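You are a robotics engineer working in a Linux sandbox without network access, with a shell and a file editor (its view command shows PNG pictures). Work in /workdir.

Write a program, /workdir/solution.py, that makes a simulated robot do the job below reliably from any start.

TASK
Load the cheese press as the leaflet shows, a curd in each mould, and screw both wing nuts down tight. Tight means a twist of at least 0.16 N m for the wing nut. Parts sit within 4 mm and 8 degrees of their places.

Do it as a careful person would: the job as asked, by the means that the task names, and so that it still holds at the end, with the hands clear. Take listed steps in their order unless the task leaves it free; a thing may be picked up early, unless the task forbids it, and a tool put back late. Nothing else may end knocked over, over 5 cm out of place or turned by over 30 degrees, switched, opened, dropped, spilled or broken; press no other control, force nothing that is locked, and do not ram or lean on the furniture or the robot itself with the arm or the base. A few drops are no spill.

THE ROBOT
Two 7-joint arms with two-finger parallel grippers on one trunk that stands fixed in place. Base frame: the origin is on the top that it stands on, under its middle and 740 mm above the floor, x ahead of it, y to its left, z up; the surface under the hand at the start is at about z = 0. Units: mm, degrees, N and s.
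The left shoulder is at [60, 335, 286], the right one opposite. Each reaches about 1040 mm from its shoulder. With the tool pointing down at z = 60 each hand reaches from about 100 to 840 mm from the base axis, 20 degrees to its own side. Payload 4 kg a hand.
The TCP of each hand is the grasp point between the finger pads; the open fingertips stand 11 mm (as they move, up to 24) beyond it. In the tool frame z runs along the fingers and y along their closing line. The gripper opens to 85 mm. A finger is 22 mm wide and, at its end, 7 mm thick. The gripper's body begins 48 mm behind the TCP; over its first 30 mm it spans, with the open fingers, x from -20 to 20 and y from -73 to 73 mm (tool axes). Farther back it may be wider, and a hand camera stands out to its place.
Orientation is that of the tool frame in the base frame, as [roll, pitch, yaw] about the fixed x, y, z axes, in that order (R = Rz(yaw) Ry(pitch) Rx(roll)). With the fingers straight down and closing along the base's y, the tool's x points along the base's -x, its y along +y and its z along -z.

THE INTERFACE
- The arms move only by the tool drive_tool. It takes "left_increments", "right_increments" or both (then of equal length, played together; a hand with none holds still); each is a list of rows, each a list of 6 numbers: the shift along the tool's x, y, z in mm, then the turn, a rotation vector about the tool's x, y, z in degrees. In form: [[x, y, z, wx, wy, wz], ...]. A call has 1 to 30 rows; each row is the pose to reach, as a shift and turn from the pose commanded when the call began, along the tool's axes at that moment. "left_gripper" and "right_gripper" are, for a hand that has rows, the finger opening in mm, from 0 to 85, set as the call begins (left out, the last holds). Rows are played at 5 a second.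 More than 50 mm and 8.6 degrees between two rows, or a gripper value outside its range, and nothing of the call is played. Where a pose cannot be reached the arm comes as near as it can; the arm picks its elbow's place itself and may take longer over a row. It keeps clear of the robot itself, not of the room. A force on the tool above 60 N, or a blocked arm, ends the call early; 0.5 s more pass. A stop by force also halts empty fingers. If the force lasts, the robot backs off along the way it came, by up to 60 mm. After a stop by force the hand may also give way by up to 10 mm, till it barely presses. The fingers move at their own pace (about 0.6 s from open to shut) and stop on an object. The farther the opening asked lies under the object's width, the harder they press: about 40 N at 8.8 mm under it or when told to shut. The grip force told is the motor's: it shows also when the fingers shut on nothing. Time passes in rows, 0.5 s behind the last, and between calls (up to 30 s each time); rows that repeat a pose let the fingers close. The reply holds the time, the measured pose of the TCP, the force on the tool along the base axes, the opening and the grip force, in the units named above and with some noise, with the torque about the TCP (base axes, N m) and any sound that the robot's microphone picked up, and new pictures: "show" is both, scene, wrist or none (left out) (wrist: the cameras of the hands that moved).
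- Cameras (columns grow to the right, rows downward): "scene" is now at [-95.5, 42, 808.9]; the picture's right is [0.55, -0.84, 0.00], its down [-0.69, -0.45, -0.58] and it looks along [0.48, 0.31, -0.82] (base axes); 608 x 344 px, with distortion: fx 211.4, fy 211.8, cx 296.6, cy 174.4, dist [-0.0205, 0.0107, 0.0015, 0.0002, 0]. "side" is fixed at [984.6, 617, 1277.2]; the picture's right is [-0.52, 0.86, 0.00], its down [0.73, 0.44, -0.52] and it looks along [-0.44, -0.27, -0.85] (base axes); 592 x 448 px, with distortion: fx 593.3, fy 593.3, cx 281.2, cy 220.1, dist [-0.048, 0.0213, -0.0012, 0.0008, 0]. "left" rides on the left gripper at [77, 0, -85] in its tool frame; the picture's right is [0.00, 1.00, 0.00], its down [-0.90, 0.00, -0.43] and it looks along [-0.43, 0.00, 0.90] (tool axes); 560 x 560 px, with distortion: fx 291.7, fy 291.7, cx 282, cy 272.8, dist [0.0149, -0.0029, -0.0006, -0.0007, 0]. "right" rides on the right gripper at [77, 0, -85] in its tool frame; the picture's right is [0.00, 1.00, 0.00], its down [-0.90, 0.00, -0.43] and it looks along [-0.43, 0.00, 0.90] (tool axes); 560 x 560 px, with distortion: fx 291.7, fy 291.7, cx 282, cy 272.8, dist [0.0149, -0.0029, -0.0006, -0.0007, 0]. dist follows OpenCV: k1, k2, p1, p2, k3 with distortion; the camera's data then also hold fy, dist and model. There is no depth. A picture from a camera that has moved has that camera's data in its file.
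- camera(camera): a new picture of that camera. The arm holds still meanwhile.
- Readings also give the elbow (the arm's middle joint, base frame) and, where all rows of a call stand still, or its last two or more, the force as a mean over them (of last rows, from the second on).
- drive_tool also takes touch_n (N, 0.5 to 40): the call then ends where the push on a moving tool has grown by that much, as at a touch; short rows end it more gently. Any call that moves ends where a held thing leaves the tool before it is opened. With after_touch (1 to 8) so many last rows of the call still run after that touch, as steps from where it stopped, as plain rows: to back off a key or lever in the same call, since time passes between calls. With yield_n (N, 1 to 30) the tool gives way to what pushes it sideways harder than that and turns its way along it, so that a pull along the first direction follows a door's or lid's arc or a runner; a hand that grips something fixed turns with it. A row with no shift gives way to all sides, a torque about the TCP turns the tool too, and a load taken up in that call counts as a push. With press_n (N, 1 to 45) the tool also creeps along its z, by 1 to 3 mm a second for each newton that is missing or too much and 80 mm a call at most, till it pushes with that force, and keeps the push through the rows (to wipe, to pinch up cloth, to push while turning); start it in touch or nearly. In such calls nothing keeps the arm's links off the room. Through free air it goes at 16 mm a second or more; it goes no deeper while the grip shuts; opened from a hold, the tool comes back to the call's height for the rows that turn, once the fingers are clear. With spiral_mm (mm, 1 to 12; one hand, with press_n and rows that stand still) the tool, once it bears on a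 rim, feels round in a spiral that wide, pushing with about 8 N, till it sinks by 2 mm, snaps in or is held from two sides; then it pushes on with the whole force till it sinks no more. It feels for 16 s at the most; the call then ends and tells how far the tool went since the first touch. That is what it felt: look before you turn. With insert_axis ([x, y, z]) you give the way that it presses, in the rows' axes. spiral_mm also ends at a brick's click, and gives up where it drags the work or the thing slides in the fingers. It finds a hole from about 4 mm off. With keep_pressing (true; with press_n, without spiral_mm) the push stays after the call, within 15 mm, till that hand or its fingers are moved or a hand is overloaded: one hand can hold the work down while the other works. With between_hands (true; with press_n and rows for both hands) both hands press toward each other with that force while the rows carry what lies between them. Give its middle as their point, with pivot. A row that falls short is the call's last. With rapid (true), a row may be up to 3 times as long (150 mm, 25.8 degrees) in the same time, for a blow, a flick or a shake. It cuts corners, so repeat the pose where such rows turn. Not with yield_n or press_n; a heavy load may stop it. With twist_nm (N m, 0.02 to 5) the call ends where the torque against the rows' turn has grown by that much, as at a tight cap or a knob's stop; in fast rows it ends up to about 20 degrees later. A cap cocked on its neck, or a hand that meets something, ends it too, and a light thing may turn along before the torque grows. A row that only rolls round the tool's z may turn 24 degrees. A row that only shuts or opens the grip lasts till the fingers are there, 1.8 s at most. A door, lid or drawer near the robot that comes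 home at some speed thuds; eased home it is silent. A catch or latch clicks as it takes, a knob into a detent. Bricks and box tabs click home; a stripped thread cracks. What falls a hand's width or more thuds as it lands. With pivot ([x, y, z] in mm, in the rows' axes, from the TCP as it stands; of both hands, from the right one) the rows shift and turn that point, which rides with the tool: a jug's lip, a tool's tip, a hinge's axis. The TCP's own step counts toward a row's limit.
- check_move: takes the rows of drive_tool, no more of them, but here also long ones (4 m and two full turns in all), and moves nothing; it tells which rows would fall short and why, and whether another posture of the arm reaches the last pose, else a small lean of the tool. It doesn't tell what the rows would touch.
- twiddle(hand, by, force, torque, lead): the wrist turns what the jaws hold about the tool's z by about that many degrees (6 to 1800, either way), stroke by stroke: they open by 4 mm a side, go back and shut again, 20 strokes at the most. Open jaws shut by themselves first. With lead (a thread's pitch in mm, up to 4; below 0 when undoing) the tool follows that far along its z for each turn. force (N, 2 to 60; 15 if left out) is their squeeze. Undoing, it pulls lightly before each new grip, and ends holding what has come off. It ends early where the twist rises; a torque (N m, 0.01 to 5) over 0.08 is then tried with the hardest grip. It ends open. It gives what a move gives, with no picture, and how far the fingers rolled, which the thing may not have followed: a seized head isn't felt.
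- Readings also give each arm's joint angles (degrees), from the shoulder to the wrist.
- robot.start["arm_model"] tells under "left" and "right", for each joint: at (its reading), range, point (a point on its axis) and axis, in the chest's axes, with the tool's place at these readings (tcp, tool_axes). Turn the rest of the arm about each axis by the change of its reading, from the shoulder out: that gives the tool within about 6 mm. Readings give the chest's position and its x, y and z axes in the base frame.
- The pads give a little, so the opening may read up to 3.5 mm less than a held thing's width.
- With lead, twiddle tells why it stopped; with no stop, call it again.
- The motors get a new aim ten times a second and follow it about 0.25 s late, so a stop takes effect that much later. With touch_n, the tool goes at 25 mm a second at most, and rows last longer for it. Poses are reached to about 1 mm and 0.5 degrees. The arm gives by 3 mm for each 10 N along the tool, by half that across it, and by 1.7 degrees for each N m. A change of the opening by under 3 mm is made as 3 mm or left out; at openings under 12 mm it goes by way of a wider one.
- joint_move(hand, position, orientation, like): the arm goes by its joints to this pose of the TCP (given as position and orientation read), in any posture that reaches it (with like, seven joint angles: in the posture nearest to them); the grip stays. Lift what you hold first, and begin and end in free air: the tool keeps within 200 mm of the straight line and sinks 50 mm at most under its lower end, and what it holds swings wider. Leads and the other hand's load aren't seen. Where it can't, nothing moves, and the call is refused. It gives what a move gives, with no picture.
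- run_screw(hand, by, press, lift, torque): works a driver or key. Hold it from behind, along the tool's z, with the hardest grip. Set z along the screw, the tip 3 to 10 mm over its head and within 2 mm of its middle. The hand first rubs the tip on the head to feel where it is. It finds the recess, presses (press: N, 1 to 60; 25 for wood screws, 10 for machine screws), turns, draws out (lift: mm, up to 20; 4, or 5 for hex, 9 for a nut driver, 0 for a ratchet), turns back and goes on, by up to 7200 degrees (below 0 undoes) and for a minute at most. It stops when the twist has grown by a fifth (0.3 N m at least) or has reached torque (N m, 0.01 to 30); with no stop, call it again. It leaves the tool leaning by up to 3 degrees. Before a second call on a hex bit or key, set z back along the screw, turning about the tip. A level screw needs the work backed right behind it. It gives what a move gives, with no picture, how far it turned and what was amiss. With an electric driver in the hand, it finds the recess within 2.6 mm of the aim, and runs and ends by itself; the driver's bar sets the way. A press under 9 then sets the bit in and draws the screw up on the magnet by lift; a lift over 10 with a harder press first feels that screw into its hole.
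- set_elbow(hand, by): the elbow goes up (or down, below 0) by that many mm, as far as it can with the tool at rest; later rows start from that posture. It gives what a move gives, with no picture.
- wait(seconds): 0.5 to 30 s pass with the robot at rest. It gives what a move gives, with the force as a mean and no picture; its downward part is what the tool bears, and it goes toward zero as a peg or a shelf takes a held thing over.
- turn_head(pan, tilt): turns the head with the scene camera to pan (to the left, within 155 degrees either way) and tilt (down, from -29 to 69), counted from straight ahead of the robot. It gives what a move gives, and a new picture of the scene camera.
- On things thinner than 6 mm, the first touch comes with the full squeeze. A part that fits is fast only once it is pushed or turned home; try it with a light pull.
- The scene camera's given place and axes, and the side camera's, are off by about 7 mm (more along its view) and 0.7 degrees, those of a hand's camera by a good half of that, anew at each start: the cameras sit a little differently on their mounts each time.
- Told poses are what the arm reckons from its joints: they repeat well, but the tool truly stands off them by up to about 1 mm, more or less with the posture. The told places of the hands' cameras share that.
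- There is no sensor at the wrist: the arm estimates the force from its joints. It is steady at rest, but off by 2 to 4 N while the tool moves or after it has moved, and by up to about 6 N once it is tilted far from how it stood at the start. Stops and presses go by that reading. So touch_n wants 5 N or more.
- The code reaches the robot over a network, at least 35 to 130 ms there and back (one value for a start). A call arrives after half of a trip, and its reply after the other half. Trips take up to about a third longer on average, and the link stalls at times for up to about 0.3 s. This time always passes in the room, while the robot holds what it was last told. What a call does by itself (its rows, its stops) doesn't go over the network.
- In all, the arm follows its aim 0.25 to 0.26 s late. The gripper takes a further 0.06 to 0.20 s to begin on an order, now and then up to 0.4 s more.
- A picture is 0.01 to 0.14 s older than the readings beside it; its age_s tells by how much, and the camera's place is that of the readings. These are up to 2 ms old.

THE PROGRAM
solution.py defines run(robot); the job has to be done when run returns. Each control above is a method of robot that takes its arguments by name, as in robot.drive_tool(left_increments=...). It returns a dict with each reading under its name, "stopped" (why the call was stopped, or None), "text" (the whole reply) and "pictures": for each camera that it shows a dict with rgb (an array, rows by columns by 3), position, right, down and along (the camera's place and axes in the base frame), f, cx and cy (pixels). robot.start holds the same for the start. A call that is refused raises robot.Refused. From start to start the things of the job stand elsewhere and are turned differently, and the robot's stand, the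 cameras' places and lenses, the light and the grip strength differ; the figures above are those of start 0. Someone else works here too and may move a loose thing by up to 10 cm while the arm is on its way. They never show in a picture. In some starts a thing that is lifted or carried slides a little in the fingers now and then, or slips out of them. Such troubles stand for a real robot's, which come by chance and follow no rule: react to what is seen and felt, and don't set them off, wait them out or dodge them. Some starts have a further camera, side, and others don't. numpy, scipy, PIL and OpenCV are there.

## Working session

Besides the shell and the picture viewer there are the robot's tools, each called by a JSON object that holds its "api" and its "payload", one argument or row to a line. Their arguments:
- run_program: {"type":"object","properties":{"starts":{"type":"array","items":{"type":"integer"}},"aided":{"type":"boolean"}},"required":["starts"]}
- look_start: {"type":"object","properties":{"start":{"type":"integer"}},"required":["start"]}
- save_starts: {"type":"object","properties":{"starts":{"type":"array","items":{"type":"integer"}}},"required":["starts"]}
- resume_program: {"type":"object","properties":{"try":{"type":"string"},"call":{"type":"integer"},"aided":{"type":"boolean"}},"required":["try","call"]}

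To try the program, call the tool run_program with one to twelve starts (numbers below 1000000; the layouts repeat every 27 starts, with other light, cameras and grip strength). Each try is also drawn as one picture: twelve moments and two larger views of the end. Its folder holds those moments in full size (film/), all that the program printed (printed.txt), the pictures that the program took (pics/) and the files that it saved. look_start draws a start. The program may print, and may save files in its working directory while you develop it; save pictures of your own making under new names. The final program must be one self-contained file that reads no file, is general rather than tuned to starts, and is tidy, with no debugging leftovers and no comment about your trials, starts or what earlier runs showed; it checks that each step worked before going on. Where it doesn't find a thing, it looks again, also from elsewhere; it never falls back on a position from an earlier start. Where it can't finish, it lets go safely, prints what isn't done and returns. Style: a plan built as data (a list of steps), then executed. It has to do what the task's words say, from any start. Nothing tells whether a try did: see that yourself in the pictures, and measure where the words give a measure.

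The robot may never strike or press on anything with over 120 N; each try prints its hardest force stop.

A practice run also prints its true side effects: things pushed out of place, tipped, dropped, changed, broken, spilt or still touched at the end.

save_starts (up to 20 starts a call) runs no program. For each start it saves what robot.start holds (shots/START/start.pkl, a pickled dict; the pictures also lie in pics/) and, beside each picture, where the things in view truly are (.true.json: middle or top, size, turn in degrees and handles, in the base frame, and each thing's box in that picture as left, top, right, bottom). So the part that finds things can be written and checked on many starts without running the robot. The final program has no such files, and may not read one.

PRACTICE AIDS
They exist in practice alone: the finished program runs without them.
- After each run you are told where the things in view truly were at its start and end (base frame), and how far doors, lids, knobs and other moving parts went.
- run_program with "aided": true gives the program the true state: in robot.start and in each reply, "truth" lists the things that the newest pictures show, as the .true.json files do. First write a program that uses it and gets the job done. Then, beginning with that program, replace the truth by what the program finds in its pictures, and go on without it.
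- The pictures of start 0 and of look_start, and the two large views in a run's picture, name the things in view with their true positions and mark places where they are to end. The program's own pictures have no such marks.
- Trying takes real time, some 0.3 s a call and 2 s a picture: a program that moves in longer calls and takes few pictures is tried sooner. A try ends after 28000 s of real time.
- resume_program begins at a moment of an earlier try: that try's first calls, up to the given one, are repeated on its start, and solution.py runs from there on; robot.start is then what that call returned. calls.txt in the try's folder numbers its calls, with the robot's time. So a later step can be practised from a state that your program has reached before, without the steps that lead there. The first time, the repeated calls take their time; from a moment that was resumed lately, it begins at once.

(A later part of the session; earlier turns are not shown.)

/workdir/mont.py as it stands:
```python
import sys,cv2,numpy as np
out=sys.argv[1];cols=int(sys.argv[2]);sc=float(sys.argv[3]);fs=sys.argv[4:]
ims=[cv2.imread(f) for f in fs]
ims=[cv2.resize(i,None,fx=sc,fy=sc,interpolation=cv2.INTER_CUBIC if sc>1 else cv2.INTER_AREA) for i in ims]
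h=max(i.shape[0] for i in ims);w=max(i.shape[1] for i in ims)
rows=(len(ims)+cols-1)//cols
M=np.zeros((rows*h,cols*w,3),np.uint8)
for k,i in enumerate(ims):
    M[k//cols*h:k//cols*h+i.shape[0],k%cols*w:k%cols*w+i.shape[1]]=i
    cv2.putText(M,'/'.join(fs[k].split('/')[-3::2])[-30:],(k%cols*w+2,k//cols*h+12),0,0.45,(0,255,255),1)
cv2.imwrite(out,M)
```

View /workdir/runs/057_start2034/film.png

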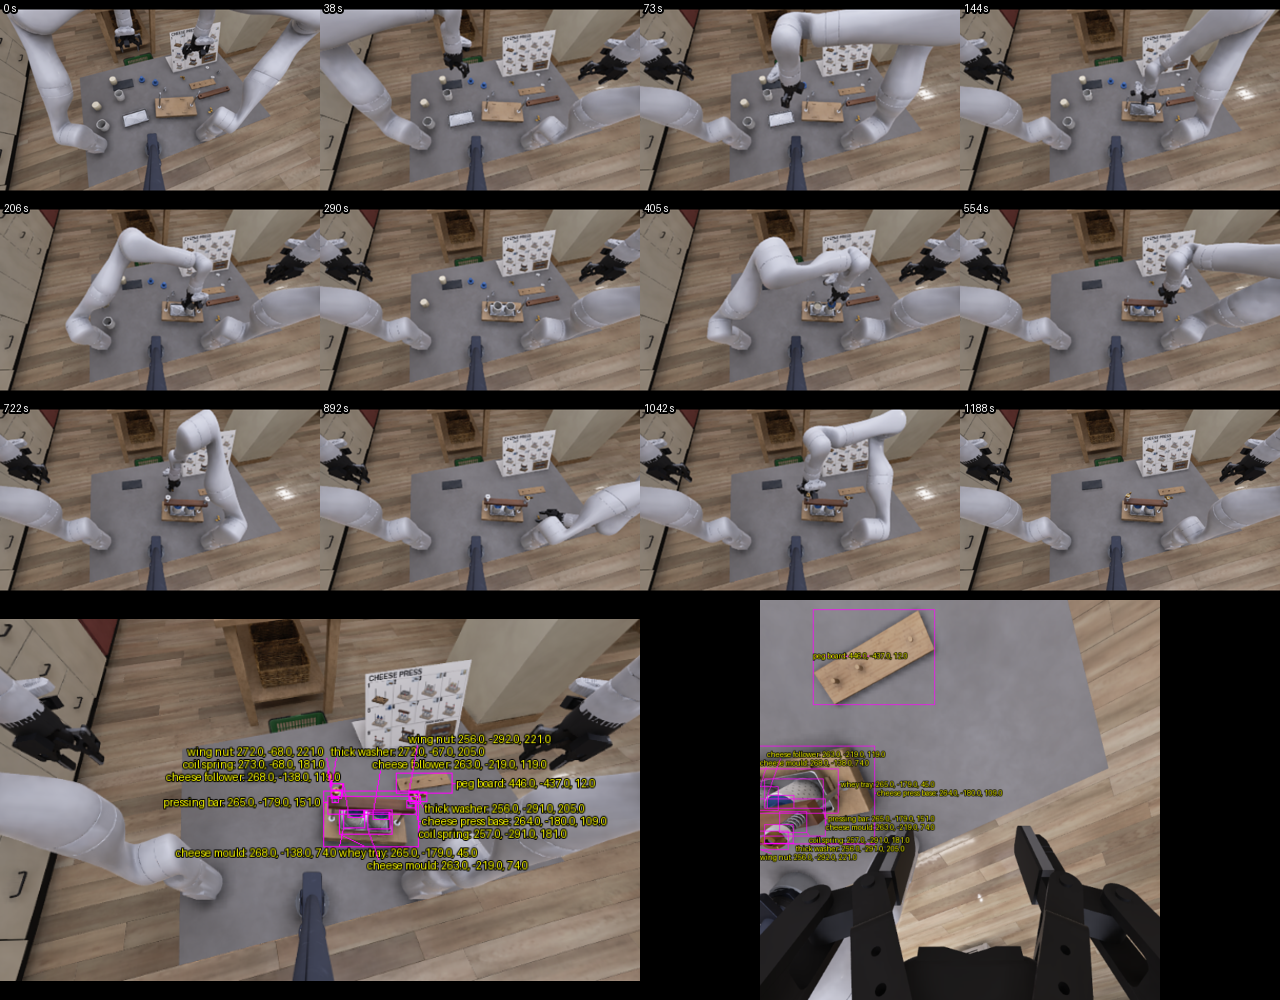

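```bash
cd /workdir && python3 mont.py /tmp/m.png 2 1 runs/057_start2034/pics/318_left.png runs/057_start2034/pics/376_right.png; for s in 2027 2029 2030 2031 2036; do echo == $s; grep -n -i -E "stopped|thud|crack" runs/057_start$s/calls.txt | cut -c1-200 | head -0; done; head -c 1500 runs/057_start2029/calls.txt
```

```text
== 2027
== 2029
== 2030
== 2031
== 2036
1 1.2 s drive_tool
2 11.5 s joint_move
3 12.4 s drive_tool
4 18.5 s joint_move
5 19.6 s turn_head
6 21.3 s drive_tool
7 21.4 s camera
8 24.2 s drive_tool
9 24.3 s camera
10 27.3 s drive_tool
11 27.4 s camera
12 29.9 s drive_tool
13 29.9 s camera
14 32.4 s drive_tool
15 32.5 s camera
16 34.9 s drive_tool
17 35.0 s camera
18 37.2 s drive_tool
19 37.3 s camera
20 40.4 s drive_tool
21 40.5 s camera
22 44.4 s drive_tool
23 44.5 s camera
24 48.3 s drive_tool
25 48.4 s camera
26 51.3 s drive_tool
27 51.4 s camera
28 53.8 s drive_tool
29 55.0 s joint_move
30 56.6 s drive_tool
31 56.7 s camera
32 60.5 s drive_tool
33 60.6 s camera
34 63.1 s drive_tool
35 63.2 s camera
36 65.5 s drive_tool
37 65.5 s camera
38 68.7 s drive_tool
39 68.7 s camera
40 72.7 s drive_tool
41 72.8 s camera
42 76.8 s drive_tool
43 76.8 s camera
44 80.4 s drive_tool
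45 102.1 s joint_move
46 102.2 s check_move
47 105.8 s drive_tool
48 105.9 s camera
49 107.6 s drive_tool
50 107.6 s camera
51 108.9 s drive_tool
52 109.7 s drive_tool
53 110.5 s drive_tool
54 111.3 s drive_tool
55 113.2 s drive_tool
56 114.0 s drive_tool
57 115.2 s drive_tool
58 115.3 s camera
59 116.8 s drive_tool
60 117.2 s check_move
61 120.2 s drive_tool
62 123.0 s drive_tool
63 125.8 s drive_tool
64 125.9 s camera
65 126.9 s drive_tool
66 127.0 s camera
67 128.9 s drive_tool
68 129.7 s drive_tool
69 130.5 s drive_tool
70 131.3 s drive_tool
71 134.2 s drive_tool
72 135.6 s drive_tool
73 142.0 s drive_tool
74 143.4 s drive_tool
75 145.0 s drive_to# Notes (measured)
```

View /tmp/m.png

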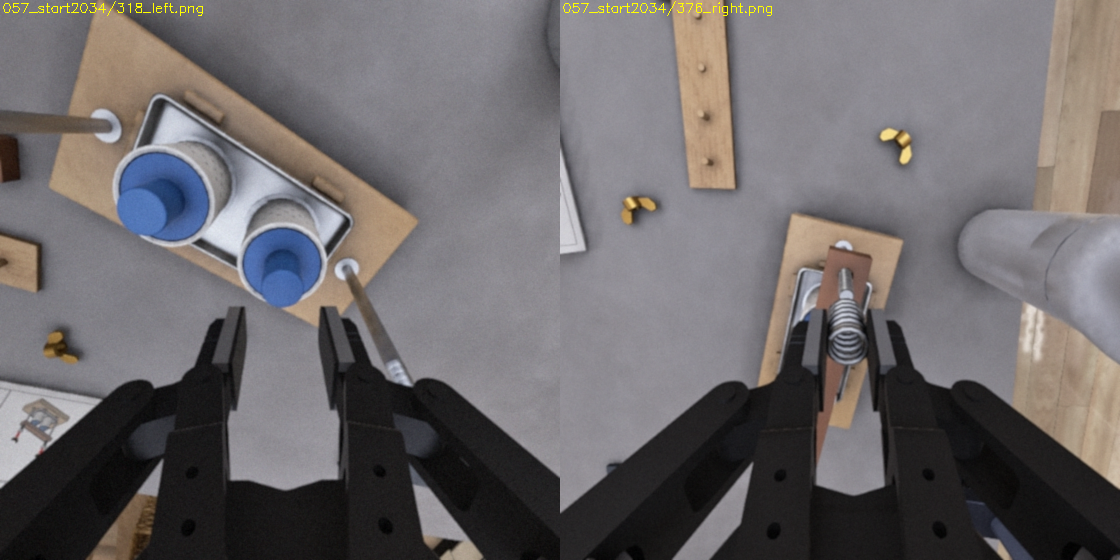

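```bash
cd /workdir; python3 mont.py /tmp/m.png 2 1 runs/057_start2034/pics/257_left.png runs/057_start2034/pics/280_left.png
```

```text
(no output)
```

View /tmp/m.png

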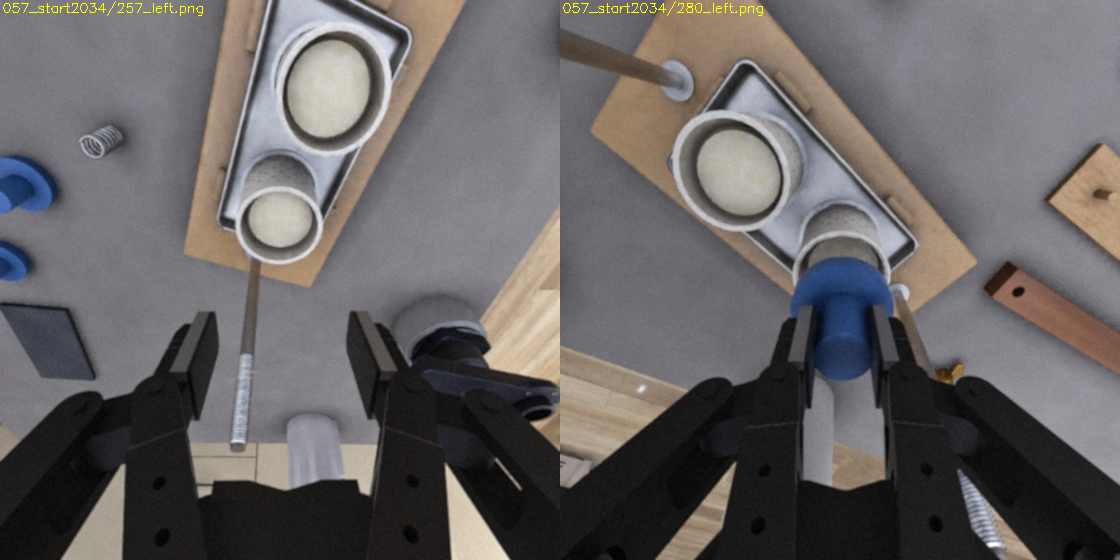

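{"api": "run_program", "payload": {
  "starts": [2037,2038,2039,2040,2041,2042,2043,2044,2045]
}}

```text
start 2037: the program ran to its end; ended at 1184 s after 722 calls; force stops 0; side effects: none; picture: runs/058_start2037/film.png
truly, at the start (base frame, mm): cheese press base middle [309.0, 162.0, 109.0], turned -107.0 degrees; whey tray middle [282.0, 474.0, 10.0], turned 2.0 degrees; pressing bar middle [77.0, -137.0, 10.0], turned 81.0 degrees; cheese mould middle [485.0, 599.0, 35.0], turned 174.0 degrees; fresh curd middle [592.0, 549.0, 27.0], turned 59.0 degrees; cheese follower middle [493.0, 212.0, 22.0], turned -156.0 degrees; coil spring middle [479.0, 119.0, 20.0], turned -138.0 degrees; thick washer middle [131.0, 121.0, 4.0], turned -173.0 degrees; cheese mould middle [363.0, 639.0, 35.0], turned -131.0 degrees; fresh curd middle [630.0, 333.0, 27.0], turned -84.0 degrees; cheese follower middle [592.0, 240.0, 22.0], turned -4.0 degrees; coil spring middle [169.0, -92.0, 28.0], turned 147.0 degrees; thick washer middle [308.0, -223.0, 4.0], turned 28.0 degrees; wing nut middle [404.0, -15.0, 10.0], turned 72.0 degrees; wing nut middle [341.0, -151.0, 10.0], turned 86.0 degrees; leaflet middle [503.0, -218.0, 133.0], turned -106.0 degrees
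truly, at the end (base frame, mm): cheese press base middle [307.0, 162.0, 109.0], turned -108.0 degrees; whey tray middle [307.0, 164.0, 45.0], turned -108.0 degrees; pressing bar middle [306.0, 162.0, 151.0], turned 72.0 degrees; cheese mould middle [318.0, 201.0, 74.0], turned 104.0 degrees; fresh curd middle [293.0, 125.0, 70.0], turned -7.0 degrees; cheese follower middle [318.0, 201.0, 119.0], turned -169.0 degrees; coil spring middle [273.0, 55.0, 181.0], turned -132.0 degrees; thick washer middle [273.0, 56.0, 205.0], turned 166.0 degrees; cheese mould middle [294.0, 125.0, 74.0], turned 148.0 degrees; fresh curd middle [318.0, 200.0, 70.0], turned -117.0 degrees; cheese follower middle [294.0, 125.0, 119.0], turned -35.0 degrees; coil spring middle [341.0, 270.0, 181.0], turned -142.0 degrees; thick washer middle [341.0, 269.0, 205.0], turned 82.0 degrees; wing nut middle [341.0, 269.0, 221.0], turned -124.0 degrees; wing nut middle [273.0, 56.0, 221.0], turned 136.0 degrees; slate board middle [518.0, 420.0, 4.0], turned -103.0 degrees
The press is loaded and both wing nuts are tight.

start 2038: the program ran to its end; ended at 1183 s after 678 calls; force stops 0; side effects: none; picture: runs/058_start2038/film.png
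truly, at the start (base frame, mm): cheese press base middle [317.0, 182.0, 109.0], turned -87.0 degrees; whey tray middle [145.0, 515.0, 10.0], turned 164.0 degrees; pressing bar middle [273.0, -132.0, 10.0], turned -88.0 degrees; cheese mould middle [360.0, 522.0, 35.0], turned -93.0 degrees; fresh curd middle [471.0, 214.0, 27.0], turned -26.0 degrees; cheese follower middle [213.0, 394.0, 22.0], turned -131.0 degrees; coil spring middle [452.0, 125.0, 20.0], turned -38.0 degrees; thick washer middle [469.0, -195.0, 4.0], turned 97.0 degrees; cheese mould middle [508.0, 331.0, 35.0], turned -136.0 degrees; fresh curd middle [359.0, 403.0, 27.0], turned 48.0 degrees; cheese follower middle [156.0, 99.0, 22.0], turned -72.0 degrees; coil spring middle [455.0, 69.0, 20.0], turned -66.0 degrees; thick washer middle [192.0, -124.0, 4.0], turned 27.0 degrees; wing nut middle [84.0, -10.0, 10.0], turned 95.0 degrees; wing nut middle [422.0, -144.0, 10.0], turned -5.0 degrees; slate board middle [464.0, 478.0, 4.0], turned -88.0 degrees
truly, at the end (base frame, mm): cheese press base middle [318.0, 182.0, 109.0], turned -87.0 degrees; whey tray middle [318.0, 183.0, 45.0], turned 93.0 degrees; pressing bar middle [318.0, 183.0, 151.0], turned -87.0 degrees; cheese mould middle [317.0, 223.0, 74.0], turned -174.0 degrees; fresh curd middle [320.0, 142.0, 70.0], turned -45.0 degrees; cheese follower middle [317.0, 223.0, 119.0], turned -145.0 degrees; coil spring middle [313.0, 294.0, 181.0], turned -18.0 degrees; thick washer middle [312.0, 294.0, 205.0], turned 141.0 degrees; cheese mould middle [320.0, 143.0, 74.0], turned -170.0 degrees; fresh curd middle [316.0, 222.0, 70.0], turned 8.0 degrees; cheese follower middle [320.0, 143.0, 119.0], turned -95.0 degrees; coil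 spring middle [322.0, 70.0, 181.0], turned -60.0 degrees; thick washer middle [323.0, 71.0, 205.0], turned 56.0 degrees; wing nut middle [313.0, 294.0, 221.0], turned -124.0 degrees; wing nut middle [323.0, 70.0, 221.0], turned -155.0 degrees; slate board middle [464.0, 478.0, 4.0], turned -88.0 degrees
The press is loaded and both wing nuts are tight.

start 2039: the program ran to its end; ended at 1359 s after 785 calls; force stops 0; side effects: none; picture: runs/058_start2039/film.png
truly, at the start (base frame, mm): cheese press base middle [265.0, -132.0, 109.0], turned -79.0 degrees; whey tray middle [86.0, 164.0, 10.0], turned 23.0 degrees; pressing bar middle [228.0, -554.0, 10.0], turned -100.0 degrees; cheese mould middle [218.0, 345.0, 35.0], turned -67.0 degrees; fresh curd middle [344.0, 308.0, 27.0], turned 95.0 degrees; cheese follower middle [497.0, -98.0, 22.0], turned 158.0 degrees; coil spring middle [297.0, -309.0, 20.0], turned -87.0 degrees; thick washer middle [433.0, -440.0, 4.0], turned 11.0 degrees; cheese mould middle [498.0, 23.0, 35.0], turned 23.0 degrees; fresh curd middle [291.0, 110.0, 27.0], turned -101.0 degrees; cheese follower middle [95.0, -63.0, 22.0], turned 73.0 degrees; coil spring middle [506.0, -601.0, 20.0], turned -84.0 degrees; thick washer middle [325.0, -537.0, 8.0], turned 129.0 degrees; wing nut middle [444.0, -525.0, 10.0], turned 108.0 degrees; wing nut middle [464.0, -362.0, 10.0], turned -118.0 degrees; leaflet middle [612.0, -363.0, 133.0], turned -81.0 degrees
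truly, at the end (base frame, mm): cheese press base middle [267.0, -132.0, 109.0], turned -78.0 degrees; whey tray middle [267.0, -133.0, 45.0], turned 102.0 degrees; pressing bar middle [268.0, -133.0, 151.0], turned -78.0 degrees; cheese mould middle [259.0, -94.0, 74.0], turned -63.0 degrees; fresh curd middle [259.0, -95.0, 70.0], turned 80.0 degrees; cheese follower middle [277.0, -172.0, 119.0], turned 168.0 degrees; coil spring middle [244.0, -22.0, 181.0], turned -35.0 degrees; thick washer middle [290.0, -242.0, 205.0], turned 51.0 degrees; cheese mould middle [277.0, -172.0, 74.0], turned -9.0 degrees; fresh curd middle [276.0, -173.0, 70.0], turned -124.0 degrees; cheese follower middle [259.0, -94.0, 119.0], turned 61.0 degrees; coil spring middle [291.0, -242.0, 181.0], turned -29.0 degrees; thick washer middle [243.0, -22.0, 205.0], turned -124.0 degrees; wing nut middle [243.0, -23.0, 221.0], turned -44.0 degrees; wing nut middle [290.0, -242.0, 221.0], turned 176.0 degrees; peg board middle [350.0, -453.0, 12.0], turned -79.0 degrees
fit the second washer: it lies otherwise than was thought
fit the second washer: the washer is not where it was
fit the first wing nut: it slipped out of the fingers
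The press is loaded and both wing nuts are tight.

start 2040: the program ran to its end; ended at 1217 s after 728 calls; force stops 0; side effects: none; picture: runs/058_start2040/film.png
truly, at the start (base frame, mm): cheese press base middle [333.0, -115.0, 109.0], turned -84.0 degrees; whey tray middle [118.0, 147.0, 10.0], turned 93.0 degrees; pressing bar middle [304.0, -446.0, 10.0], turned 110.0 degrees; cheese mould middle [256.0, 321.0, 35.0], turned 8.0 degrees; fresh curd middle [467.0, 390.0, 27.0], turned -104.0 degrees; cheese follower middle [453.0, -6.0, 22.0], turned 84.0 degrees; coil spring middle [458.0, -344.0, 20.0], turned 8.0 degrees; thick washer middle [173.0, -444.0, 4.0], turned 75.0 degrees; cheese mould middle [358.0, 140.0, 35.0], turned -115.0 degrees; fresh curd middle [612.0, 57.0, 27.0], turned -44.0 degrees; cheese follower middle [477.0, -84.0, 22.0], turned -109.0 degrees; coil spring middle [509.0, -194.0, 20.0], turned -113.0 degrees; thick washer middle [418.0, -535.0, 11.0], turned -42.0 degrees; wing nut middle [166.0, -197.0, 10.0], turned 106.0 degrees; wing nut middle [520.0, -408.0, 10.0], turned -19.0 degrees; slate board middle [460.0, 236.0, 4.0], turned -83.0 degrees
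truly, at the end (base frame, mm): cheese press base middle [333.0, -114.0, 109.0], turned -84.0 degrees; whey tray middle [332.0, -115.0, 45.0], turned 96.0 degrees; pressing bar middle [332.0, -115.0, 151.0], turned 96.0 degrees; cheese mould middle [327.0, -75.0, 74.0], turned -8.0 degrees; fresh curd middle [327.0, -74.0, 70.0], turned -170.0 degrees; cheese follower middle [327.0, -75.0, 119.0], turned 69.0 degrees; coil spring middle [321.0, -3.0, 181.0], turned 57.0 degrees; thick washer middle [321.0, -3.0, 205.0], turned 110.0 degrees; cheese mould middle [336.0, -155.0, 74.0], turned -141.0 degrees; fresh curd middle [337.0, -155.0, 70.0], turned -79.0 degrees; cheese follower middle [336.0, -155.0, 119.0], turned -106.0 degrees; coil spring middle [343.0, -226.0, 181.0], turned -127.0 degrees; thick washer middle [343.0, -226.0, 205.0], turned 27.0 degrees; wing nut middle [321.0, -3.0, 221.0], turned -60.0 degrees; wing nut middle [344.0, -226.0, 221.0], turned 88.0 degrees; peg board middle [399.0, -429.0, 12.0], turned -83.0 degrees
fit the first wing nut: it slipped out of the fingers
The press is loaded and both wing nuts are tight.

start 2041: the program ran to its end; ended at 1212 s after 717 calls; force stops 0; side effects: none; picture: runs/058_start2041/film.png
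truly, at the start (base frame, mm): cheese press base middle [338.0, 130.0, 109.0], turned -104.0 degrees; whey tray middle [336.0, 411.0, 10.0], turned -3.0 degrees; pressing bar middle [214.0, -190.0, 10.0], turned -103.0 degrees; cheese mould middle [430.0, 526.0, 35.0], turned 103.0 degrees; fresh curd middle [530.0, 138.0, 27.0], turned -88.0 degrees; cheese follower middle [511.0, 433.0, 22.0], turned -153.0 degrees; coil spring middle [465.0, 45.0, 20.0], turned -149.0 degrees; thick washer middle [158.0, 65.0, 4.0], turned 157.0 degrees; cheese mould middle [266.0, 574.0, 35.0], turned -47.0 degrees; fresh curd middle [573.0, 301.0, 35.0], turned -145.0 degrees; cheese follower middle [187.0, 147.0, 22.0], turned 44.0 degrees; coil spring middle [552.0, 14.0, 20.0], turned -109.0 degrees; thick washer middle [94.0, -204.0, 4.0], turned -33.0 degrees; wing nut middle [409.0, -100.0, 10.0], turned 12.0 degrees; wing nut middle [335.0, -330.0, 10.0], turned -126.0 degrees; peg board middle [290.0, -180.0, 12.0], turned -98.0 degrees
truly, at the end (base frame, mm): cheese press base middle [342.0, 130.0, 109.0], turned -103.0 degrees; whey tray middle [342.0, 130.0, 45.0], turned -104.0 degrees; pressing bar middle [343.0, 130.0, 151.0], turned -103.0 degrees; cheese mould middle [333.0, 91.0, 74.0], turned 36.0 degrees; fresh curd middle [332.0, 92.0, 70.0], turned -109.0 degrees; cheese follower middle [353.0, 169.0, 119.0], turned 168.0 degrees; coil spring middle [317.0, 20.0, 181.0], turned -148.0 degrees; thick washer middle [316.0, 21.0, 205.0], turned 139.0 degrees; cheese mould middle [353.0, 169.0, 74.0], turned -128.0 degrees; fresh curd middle [353.0, 169.0, 70.0], turned -167.0 degrees; cheese follower middle [333.0, 91.0, 119.0], turned 28.0 degrees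; coil spring middle [368.0, 238.0, 181.0], turned -81.0 degrees; thick washer middle [368.0, 239.0, 205.0], turned 92.0 degrees; wing nut middle [368.0, 239.0, 221.0], turned -132.0 degrees; wing nut middle [316.0, 21.0, 221.0], turned -62.0 degrees
The press is loaded and both wing nuts are tight.

start 2042: the program ran to its end; ended at 1047 s after 564 calls; force stops 0; side effects: none; picture: runs/058_start2042/film.png
truly, at the start (base frame, mm): cheese press base middle [367.0, -173.0, 109.0], turned -79.0 degrees; whey tray middle [184.0, 127.0, 10.0], turned -130.0 degrees; pressing bar middle [324.0, -533.0, 10.0], turned -82.0 degrees; cheese mould middle [426.0, 290.0, 35.0], turned -143.0 degrees; fresh curd middle [399.0, 87.0, 27.0], turned 26.0 degrees; cheese follower middle [201.0, -69.0, 22.0], turned -71.0 degrees; coil spring middle [228.0, -332.0, 20.0], turned 136.0 degrees; thick washer middle [545.0, -153.0, 4.0], turned 160.0 degrees; cheese mould middle [461.0, 183.0, 35.0], turned -166.0 degrees; fresh curd middle [628.0, 103.0, 27.0], turned -66.0 degrees; cheese follower middle [571.0, -227.0, 22.0], turned -171.0 degrees; coil spring middle [203.0, -175.0, 20.0], turned -40.0 degrees; thick washer middle [459.0, -468.0, 4.0], turned 134.0 degrees; wing nut middle [468.0, -642.0, 10.0], turned 70.0 degrees; wing nut middle [153.0, -305.0, 10.0], turned -66.0 degrees; leaflet middle [643.0, -501.0, 133.0], turned -86.0 degrees
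truly, at the end (base frame, mm): cheese press base middle [366.0, -173.0, 109.0], turned -79.0 degrees; whey tray middle [366.0, -172.0, 45.0], turned -78.0 degrees; pressing bar middle [501.0, -148.0, 10.0], turned -78.0 degrees; cheese mould middle [358.0, -133.0, 74.0], turned 174.0 degrees; cheese follower middle [358.0, -133.0, 119.0], turned -55.0 degrees; coil spring middle [228.0, -332.0, 20.0], turned 136.0 degrees; thick washer middle [545.0, -153.0, 4.0], turned 160.0 degrees; cheese mould middle [374.0, -212.0, 74.0], turned 162.0 degrees; fresh curd middle [359.0, -134.0, 70.0], turned -98.0 degrees; cheese follower middle [373.0, -212.0, 119.0], turned -161.0 degrees; coil spring middle [203.0, -175.0, 20.0], turned -40.0 degrees; thick washer middle [459.0, -468.0, 4.0], turned 134.0 degrees; wing nut middle [468.0, -642.0, 10.0], turned 70.0 degrees; wing nut middle [153.0, -305.0, 10.0], turned -66.0 degrees; peg board middle [392.0, -474.0, 12.0], turned -86.0 degrees; leaflet middle [643.0, -501.0, 133.0], turned -86.0 degrees
fit the bar: it does not sit at its place
fit the bar: no hand can take it as it lies
fit the bar: no hand can take it as it lies
fit the bar: no hand can take it as it lies
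fit the bar: no hand can take it as it lies
fit the bar: no hand can take it as it lies
fit the bar: no hand can take it as it lies
fit the bar: no hand can take it as it lies
fit the bar: no hand can take it as it lies
fit the bar: no hand can take it as it lies
fit the bar: no hand can take it as it lies
fit the bar: no hand can take it as it lies
fit the bar: no hand can take it as it lies
fit the bar: no hand can take it as it lies
fit the bar: no hand can take it as it lies
fit the bar: no hand can take it as it lies
fit the bar: no hand can take it as it lies
fit the bar: no hand can take it as it lies
fit the bar: no hand can take it as it lies
fit the bar: no hand can take it as it lies
Stopped: no way was found to fit the bar. Not done: fit the bar, fit the first spring, fit the second spring, fit the first washer, fit the second washer, fit the first wing nut, tighten the first wing nut, fit the second wing nut, tighten the second wing nut.

start 2043: the program ran to its end; ended at 1393 s after 847 calls; force stops 0; side effects: none; picture: runs/058_start2043/film.png
truly, at the start (base frame, mm): cheese press base middle [267.0, 216.0, 109.0], turned 104.0 degrees; whey tray middle [203.0, 460.0, 10.0], turned 179.0 degrees; pressing bar middle [240.0, -152.0, 10.0], turned -93.0 degrees; cheese mould middle [404.0, 523.0, 35.0], turned 169.0 degrees; fresh curd middle [644.0, 504.0, 31.0], turned -170.0 degrees; cheese follower middle [451.0, 277.0, 22.0], turned -97.0 degrees; coil spring middle [363.0, 23.0, 20.0], turned -11.0 degrees; thick washer middle [433.0, 156.0, 4.0], turned 171.0 degrees; cheese mould middle [275.0, 619.0, 35.0], turned -154.0 degrees; fresh curd middle [552.0, 385.0, 33.0], turned 135.0 degrees; cheese follower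 middle [528.0, 129.0, 22.0], turned 57.0 degrees; coil spring middle [171.0, 7.0, 20.0], turned -149.0 degrees; thick washer middle [396.0, -294.0, 4.0], turned 172.0 degrees; wing nut middle [406.0, -38.0, 10.0], turned 87.0 degrees; wing nut middle [422.0, 100.0, 10.0], turned -104.0 degrees; slate board middle [591.0, 455.0, 4.0], turned -81.0 degrees
truly, at the end (base frame, mm): cheese press base middle [266.0, 215.0, 109.0], turned 104.0 degrees; whey tray middle [265.0, 215.0, 45.0], turned 104.0 degrees; pressing bar middle [266.0, 216.0, 151.0], turned -77.0 degrees; cheese mould middle [275.0, 176.0, 74.0], turned 107.0 degrees; fresh curd middle [275.0, 175.0, 70.0], turned 69.0 degrees; cheese follower middle [275.0, 176.0, 119.0], turned -90.0 degrees; coil spring middle [293.0, 106.0, 181.0], turned -2.0 degrees; thick washer middle [293.0, 106.0, 205.0], turned -176.0 degrees; cheese mould middle [256.0, 254.0, 74.0], turned 125.0 degrees; fresh curd middle [256.0, 253.0, 70.0], turned 114.0 degrees; cheese follower middle [255.0, 254.0, 119.0], turned 84.0 degrees; coil spring middle [241.0, 324.0, 181.0], turned -87.0 degrees; thick washer middle [240.0, 324.0, 205.0], turned -102.0 degrees; wing nut middle [240.0, 324.0, 221.0], turned 66.0 degrees; wing nut middle [292.0, 107.0, 221.0], turned 27.0 degrees
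fit the first curd: it does not sit at its place
The press is loaded and both wing nuts are tight.

start 2044: the program ran to its end; ended at 1133 s after 662 calls; force stops 0; side effects: none; picture: runs/058_start2044/film.png
truly, at the start (base frame, mm): cheese press base middle [253.0, 247.0, 109.0], turned -77.0 degrees; whey tray middle [93.0, 548.0, 10.0], turned 31.0 degrees; pressing bar middle [253.0, -71.0, 10.0], turned -78.0 degrees; cheese mould middle [318.0, 739.0, 35.0], turned -77.0 degrees; fresh curd middle [415.0, 384.0, 27.0], turned -109.0 degrees; cheese follower middle [271.0, 473.0, 22.0], turned 153.0 degrees; coil spring middle [153.0, 64.0, 20.0], turned -10.0 degrees; thick washer middle [418.0, 99.0, 4.0], turned 141.0 degrees; cheese mould middle [30.0, 224.0, 35.0], turned -74.0 degrees; fresh curd middle [384.0, 665.0, 27.0], turned 146.0 degrees; cheese follower middle [391.0, 246.0, 22.0], turned 80.0 degrees; coil spring middle [124.0, 101.0, 20.0], turned -23.0 degrees; thick washer middle [308.0, -74.0, 10.0], turned -3.0 degrees; wing nut middle [446.0, 17.0, 10.0], turned -151.0 degrees; wing nut middle [91.0, -71.0, 10.0], turned 95.0 degrees; slate board middle [364.0, 558.0, 4.0], turned -83.0 degrees
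truly, at the end (base frame, mm): cheese press base middle [252.0, 247.0, 109.0], turned -76.0 degrees; whey tray middle [252.0, 247.0, 45.0], turned -76.0 degrees; pressing bar middle [253.0, 247.0, 151.0], turned -77.0 degrees; cheese mould middle [243.0, 286.0, 74.0], turned -146.0 degrees; fresh curd middle [243.0, 287.0, 70.0], turned -131.0 degrees; cheese follower middle [262.0, 209.0, 119.0], turned 80.0 degrees; coil spring middle [279.0, 139.0, 181.0], turned -21.0 degrees; thick washer middle [279.0, 138.0, 205.0], turned 157.0 degrees; cheese mould middle [262.0, 209.0, 74.0], turned 49.0 degrees; fresh curd middle [263.0, 208.0, 70.0], turned 58.0 degrees; cheese follower middle [243.0, 286.0, 119.0], turned 91.0 degrees; coil spring middle [226.0, 356.0, 181.0], turned -76.0 degrees; thick washer middle [226.0, 356.0, 205.0], turned 86.0 degrees; wing nut middle [226.0, 356.0, 221.0], turned -102.0 degrees; wing nut middle [279.0, 138.0, 221.0], turned -152.0 degrees; slate board middle [363.0, 557.0, 4.0], turned -83.0 degrees
The press is loaded and both wing nuts are tight.

start 2045: the program ran to its end; ended at 1555 s after 949 calls; force stops 0; side effects: cheese curd broken; picture: runs/058_start2045/film.png
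truly, at the start (base frame, mm): cheese press base middle [315.0, 147.0, 109.0], turned -110.0 degrees; whey tray middle [258.0, 483.0, 10.0], turned 151.0 degrees; pressing bar middle [179.0, -142.0, 10.0], turned -101.0 degrees; cheese mould middle [431.0, 531.0, 35.0], turned -150.0 degrees; fresh curd middle [666.0, 161.0, 27.0], turned 90.0 degrees; cheese follower middle [490.0, 222.0, 22.0], turned -74.0 degrees; coil spring middle [273.0, -323.0, 20.0], turned 87.0 degrees; thick washer middle [275.0, -234.0, 12.0], turned 12.0 degrees; cheese mould middle [428.0, 429.0, 35.0], turned 105.0 degrees; fresh curd middle [350.0, 625.0, 27.0], turned 51.0 degrees; cheese follower middle [509.0, 36.0, 22.0], turned 68.0 degrees; coil spring middle [159.0, 65.0, 20.0], turned 135.0 degrees; thick washer middle [324.0, -270.0, 4.0], turned -111.0 degrees; wing nut middle [92.0, 126.0, 10.0], turned -2.0 degrees; wing nut middle [417.0, 11.0, 10.0], turned 154.0 degrees; slate board middle [538.0, 401.0, 4.0], turned -104.0 degrees
truly, at the end (base frame, mm): cheese press base middle [315.0, 146.0, 109.0], turned -109.0 degrees; whey tray middle [315.0, 147.0, 45.0], turned 71.0 degrees; pressing bar middle [315.0, 147.0, 151.0], turned -109.0 degrees; cheese mould middle [328.0, 185.0, 74.0], turned 154.0 degrees; fresh curd middle [327.0, 186.0, 70.0], turned 107.0 degrees; cheese follower middle [302.0, 109.0, 119.0], turned -103.0 degrees; coil spring middle [353.0, 253.0, 181.0], turned 152.0 degrees; thick washer middle [279.0, 41.0, 205.0], turned 28.0 degrees; cheese mould middle [302.0, 109.0, 74.0], turned 44.0 degrees; fresh curd middle [303.0, 109.0, 70.0], turned -40.0 degrees; cheese follower middle [328.0, 185.0, 119.0], turned 72.0 degrees; coil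 spring middle [279.0, 42.0, 181.0], turned 123.0 degrees; thick washer middle [352.0, 252.0, 205.0], turned 149.0 degrees; wing nut middle [352.0, 252.0, 221.0], turned 54.0 degrees; wing nut middle [278.0, 41.0, 221.0], turned 124.0 degrees; leaflet middle [493.0, -269.0, 133.0], turned -106.0 degrees
fit the first curd: it slipped out of the fingers
fit the second curd: it lies otherwise than was thought
fit the second washer: stopped in row 7 (left hand): the held thing left the tool; the commanded pose is now the measured one
fit the first wing nut: stopped in row 4 (left hand): the held thing left the tool; the commanded pose is now the measured one
The press is loaded and both wing nuts are tight.
```

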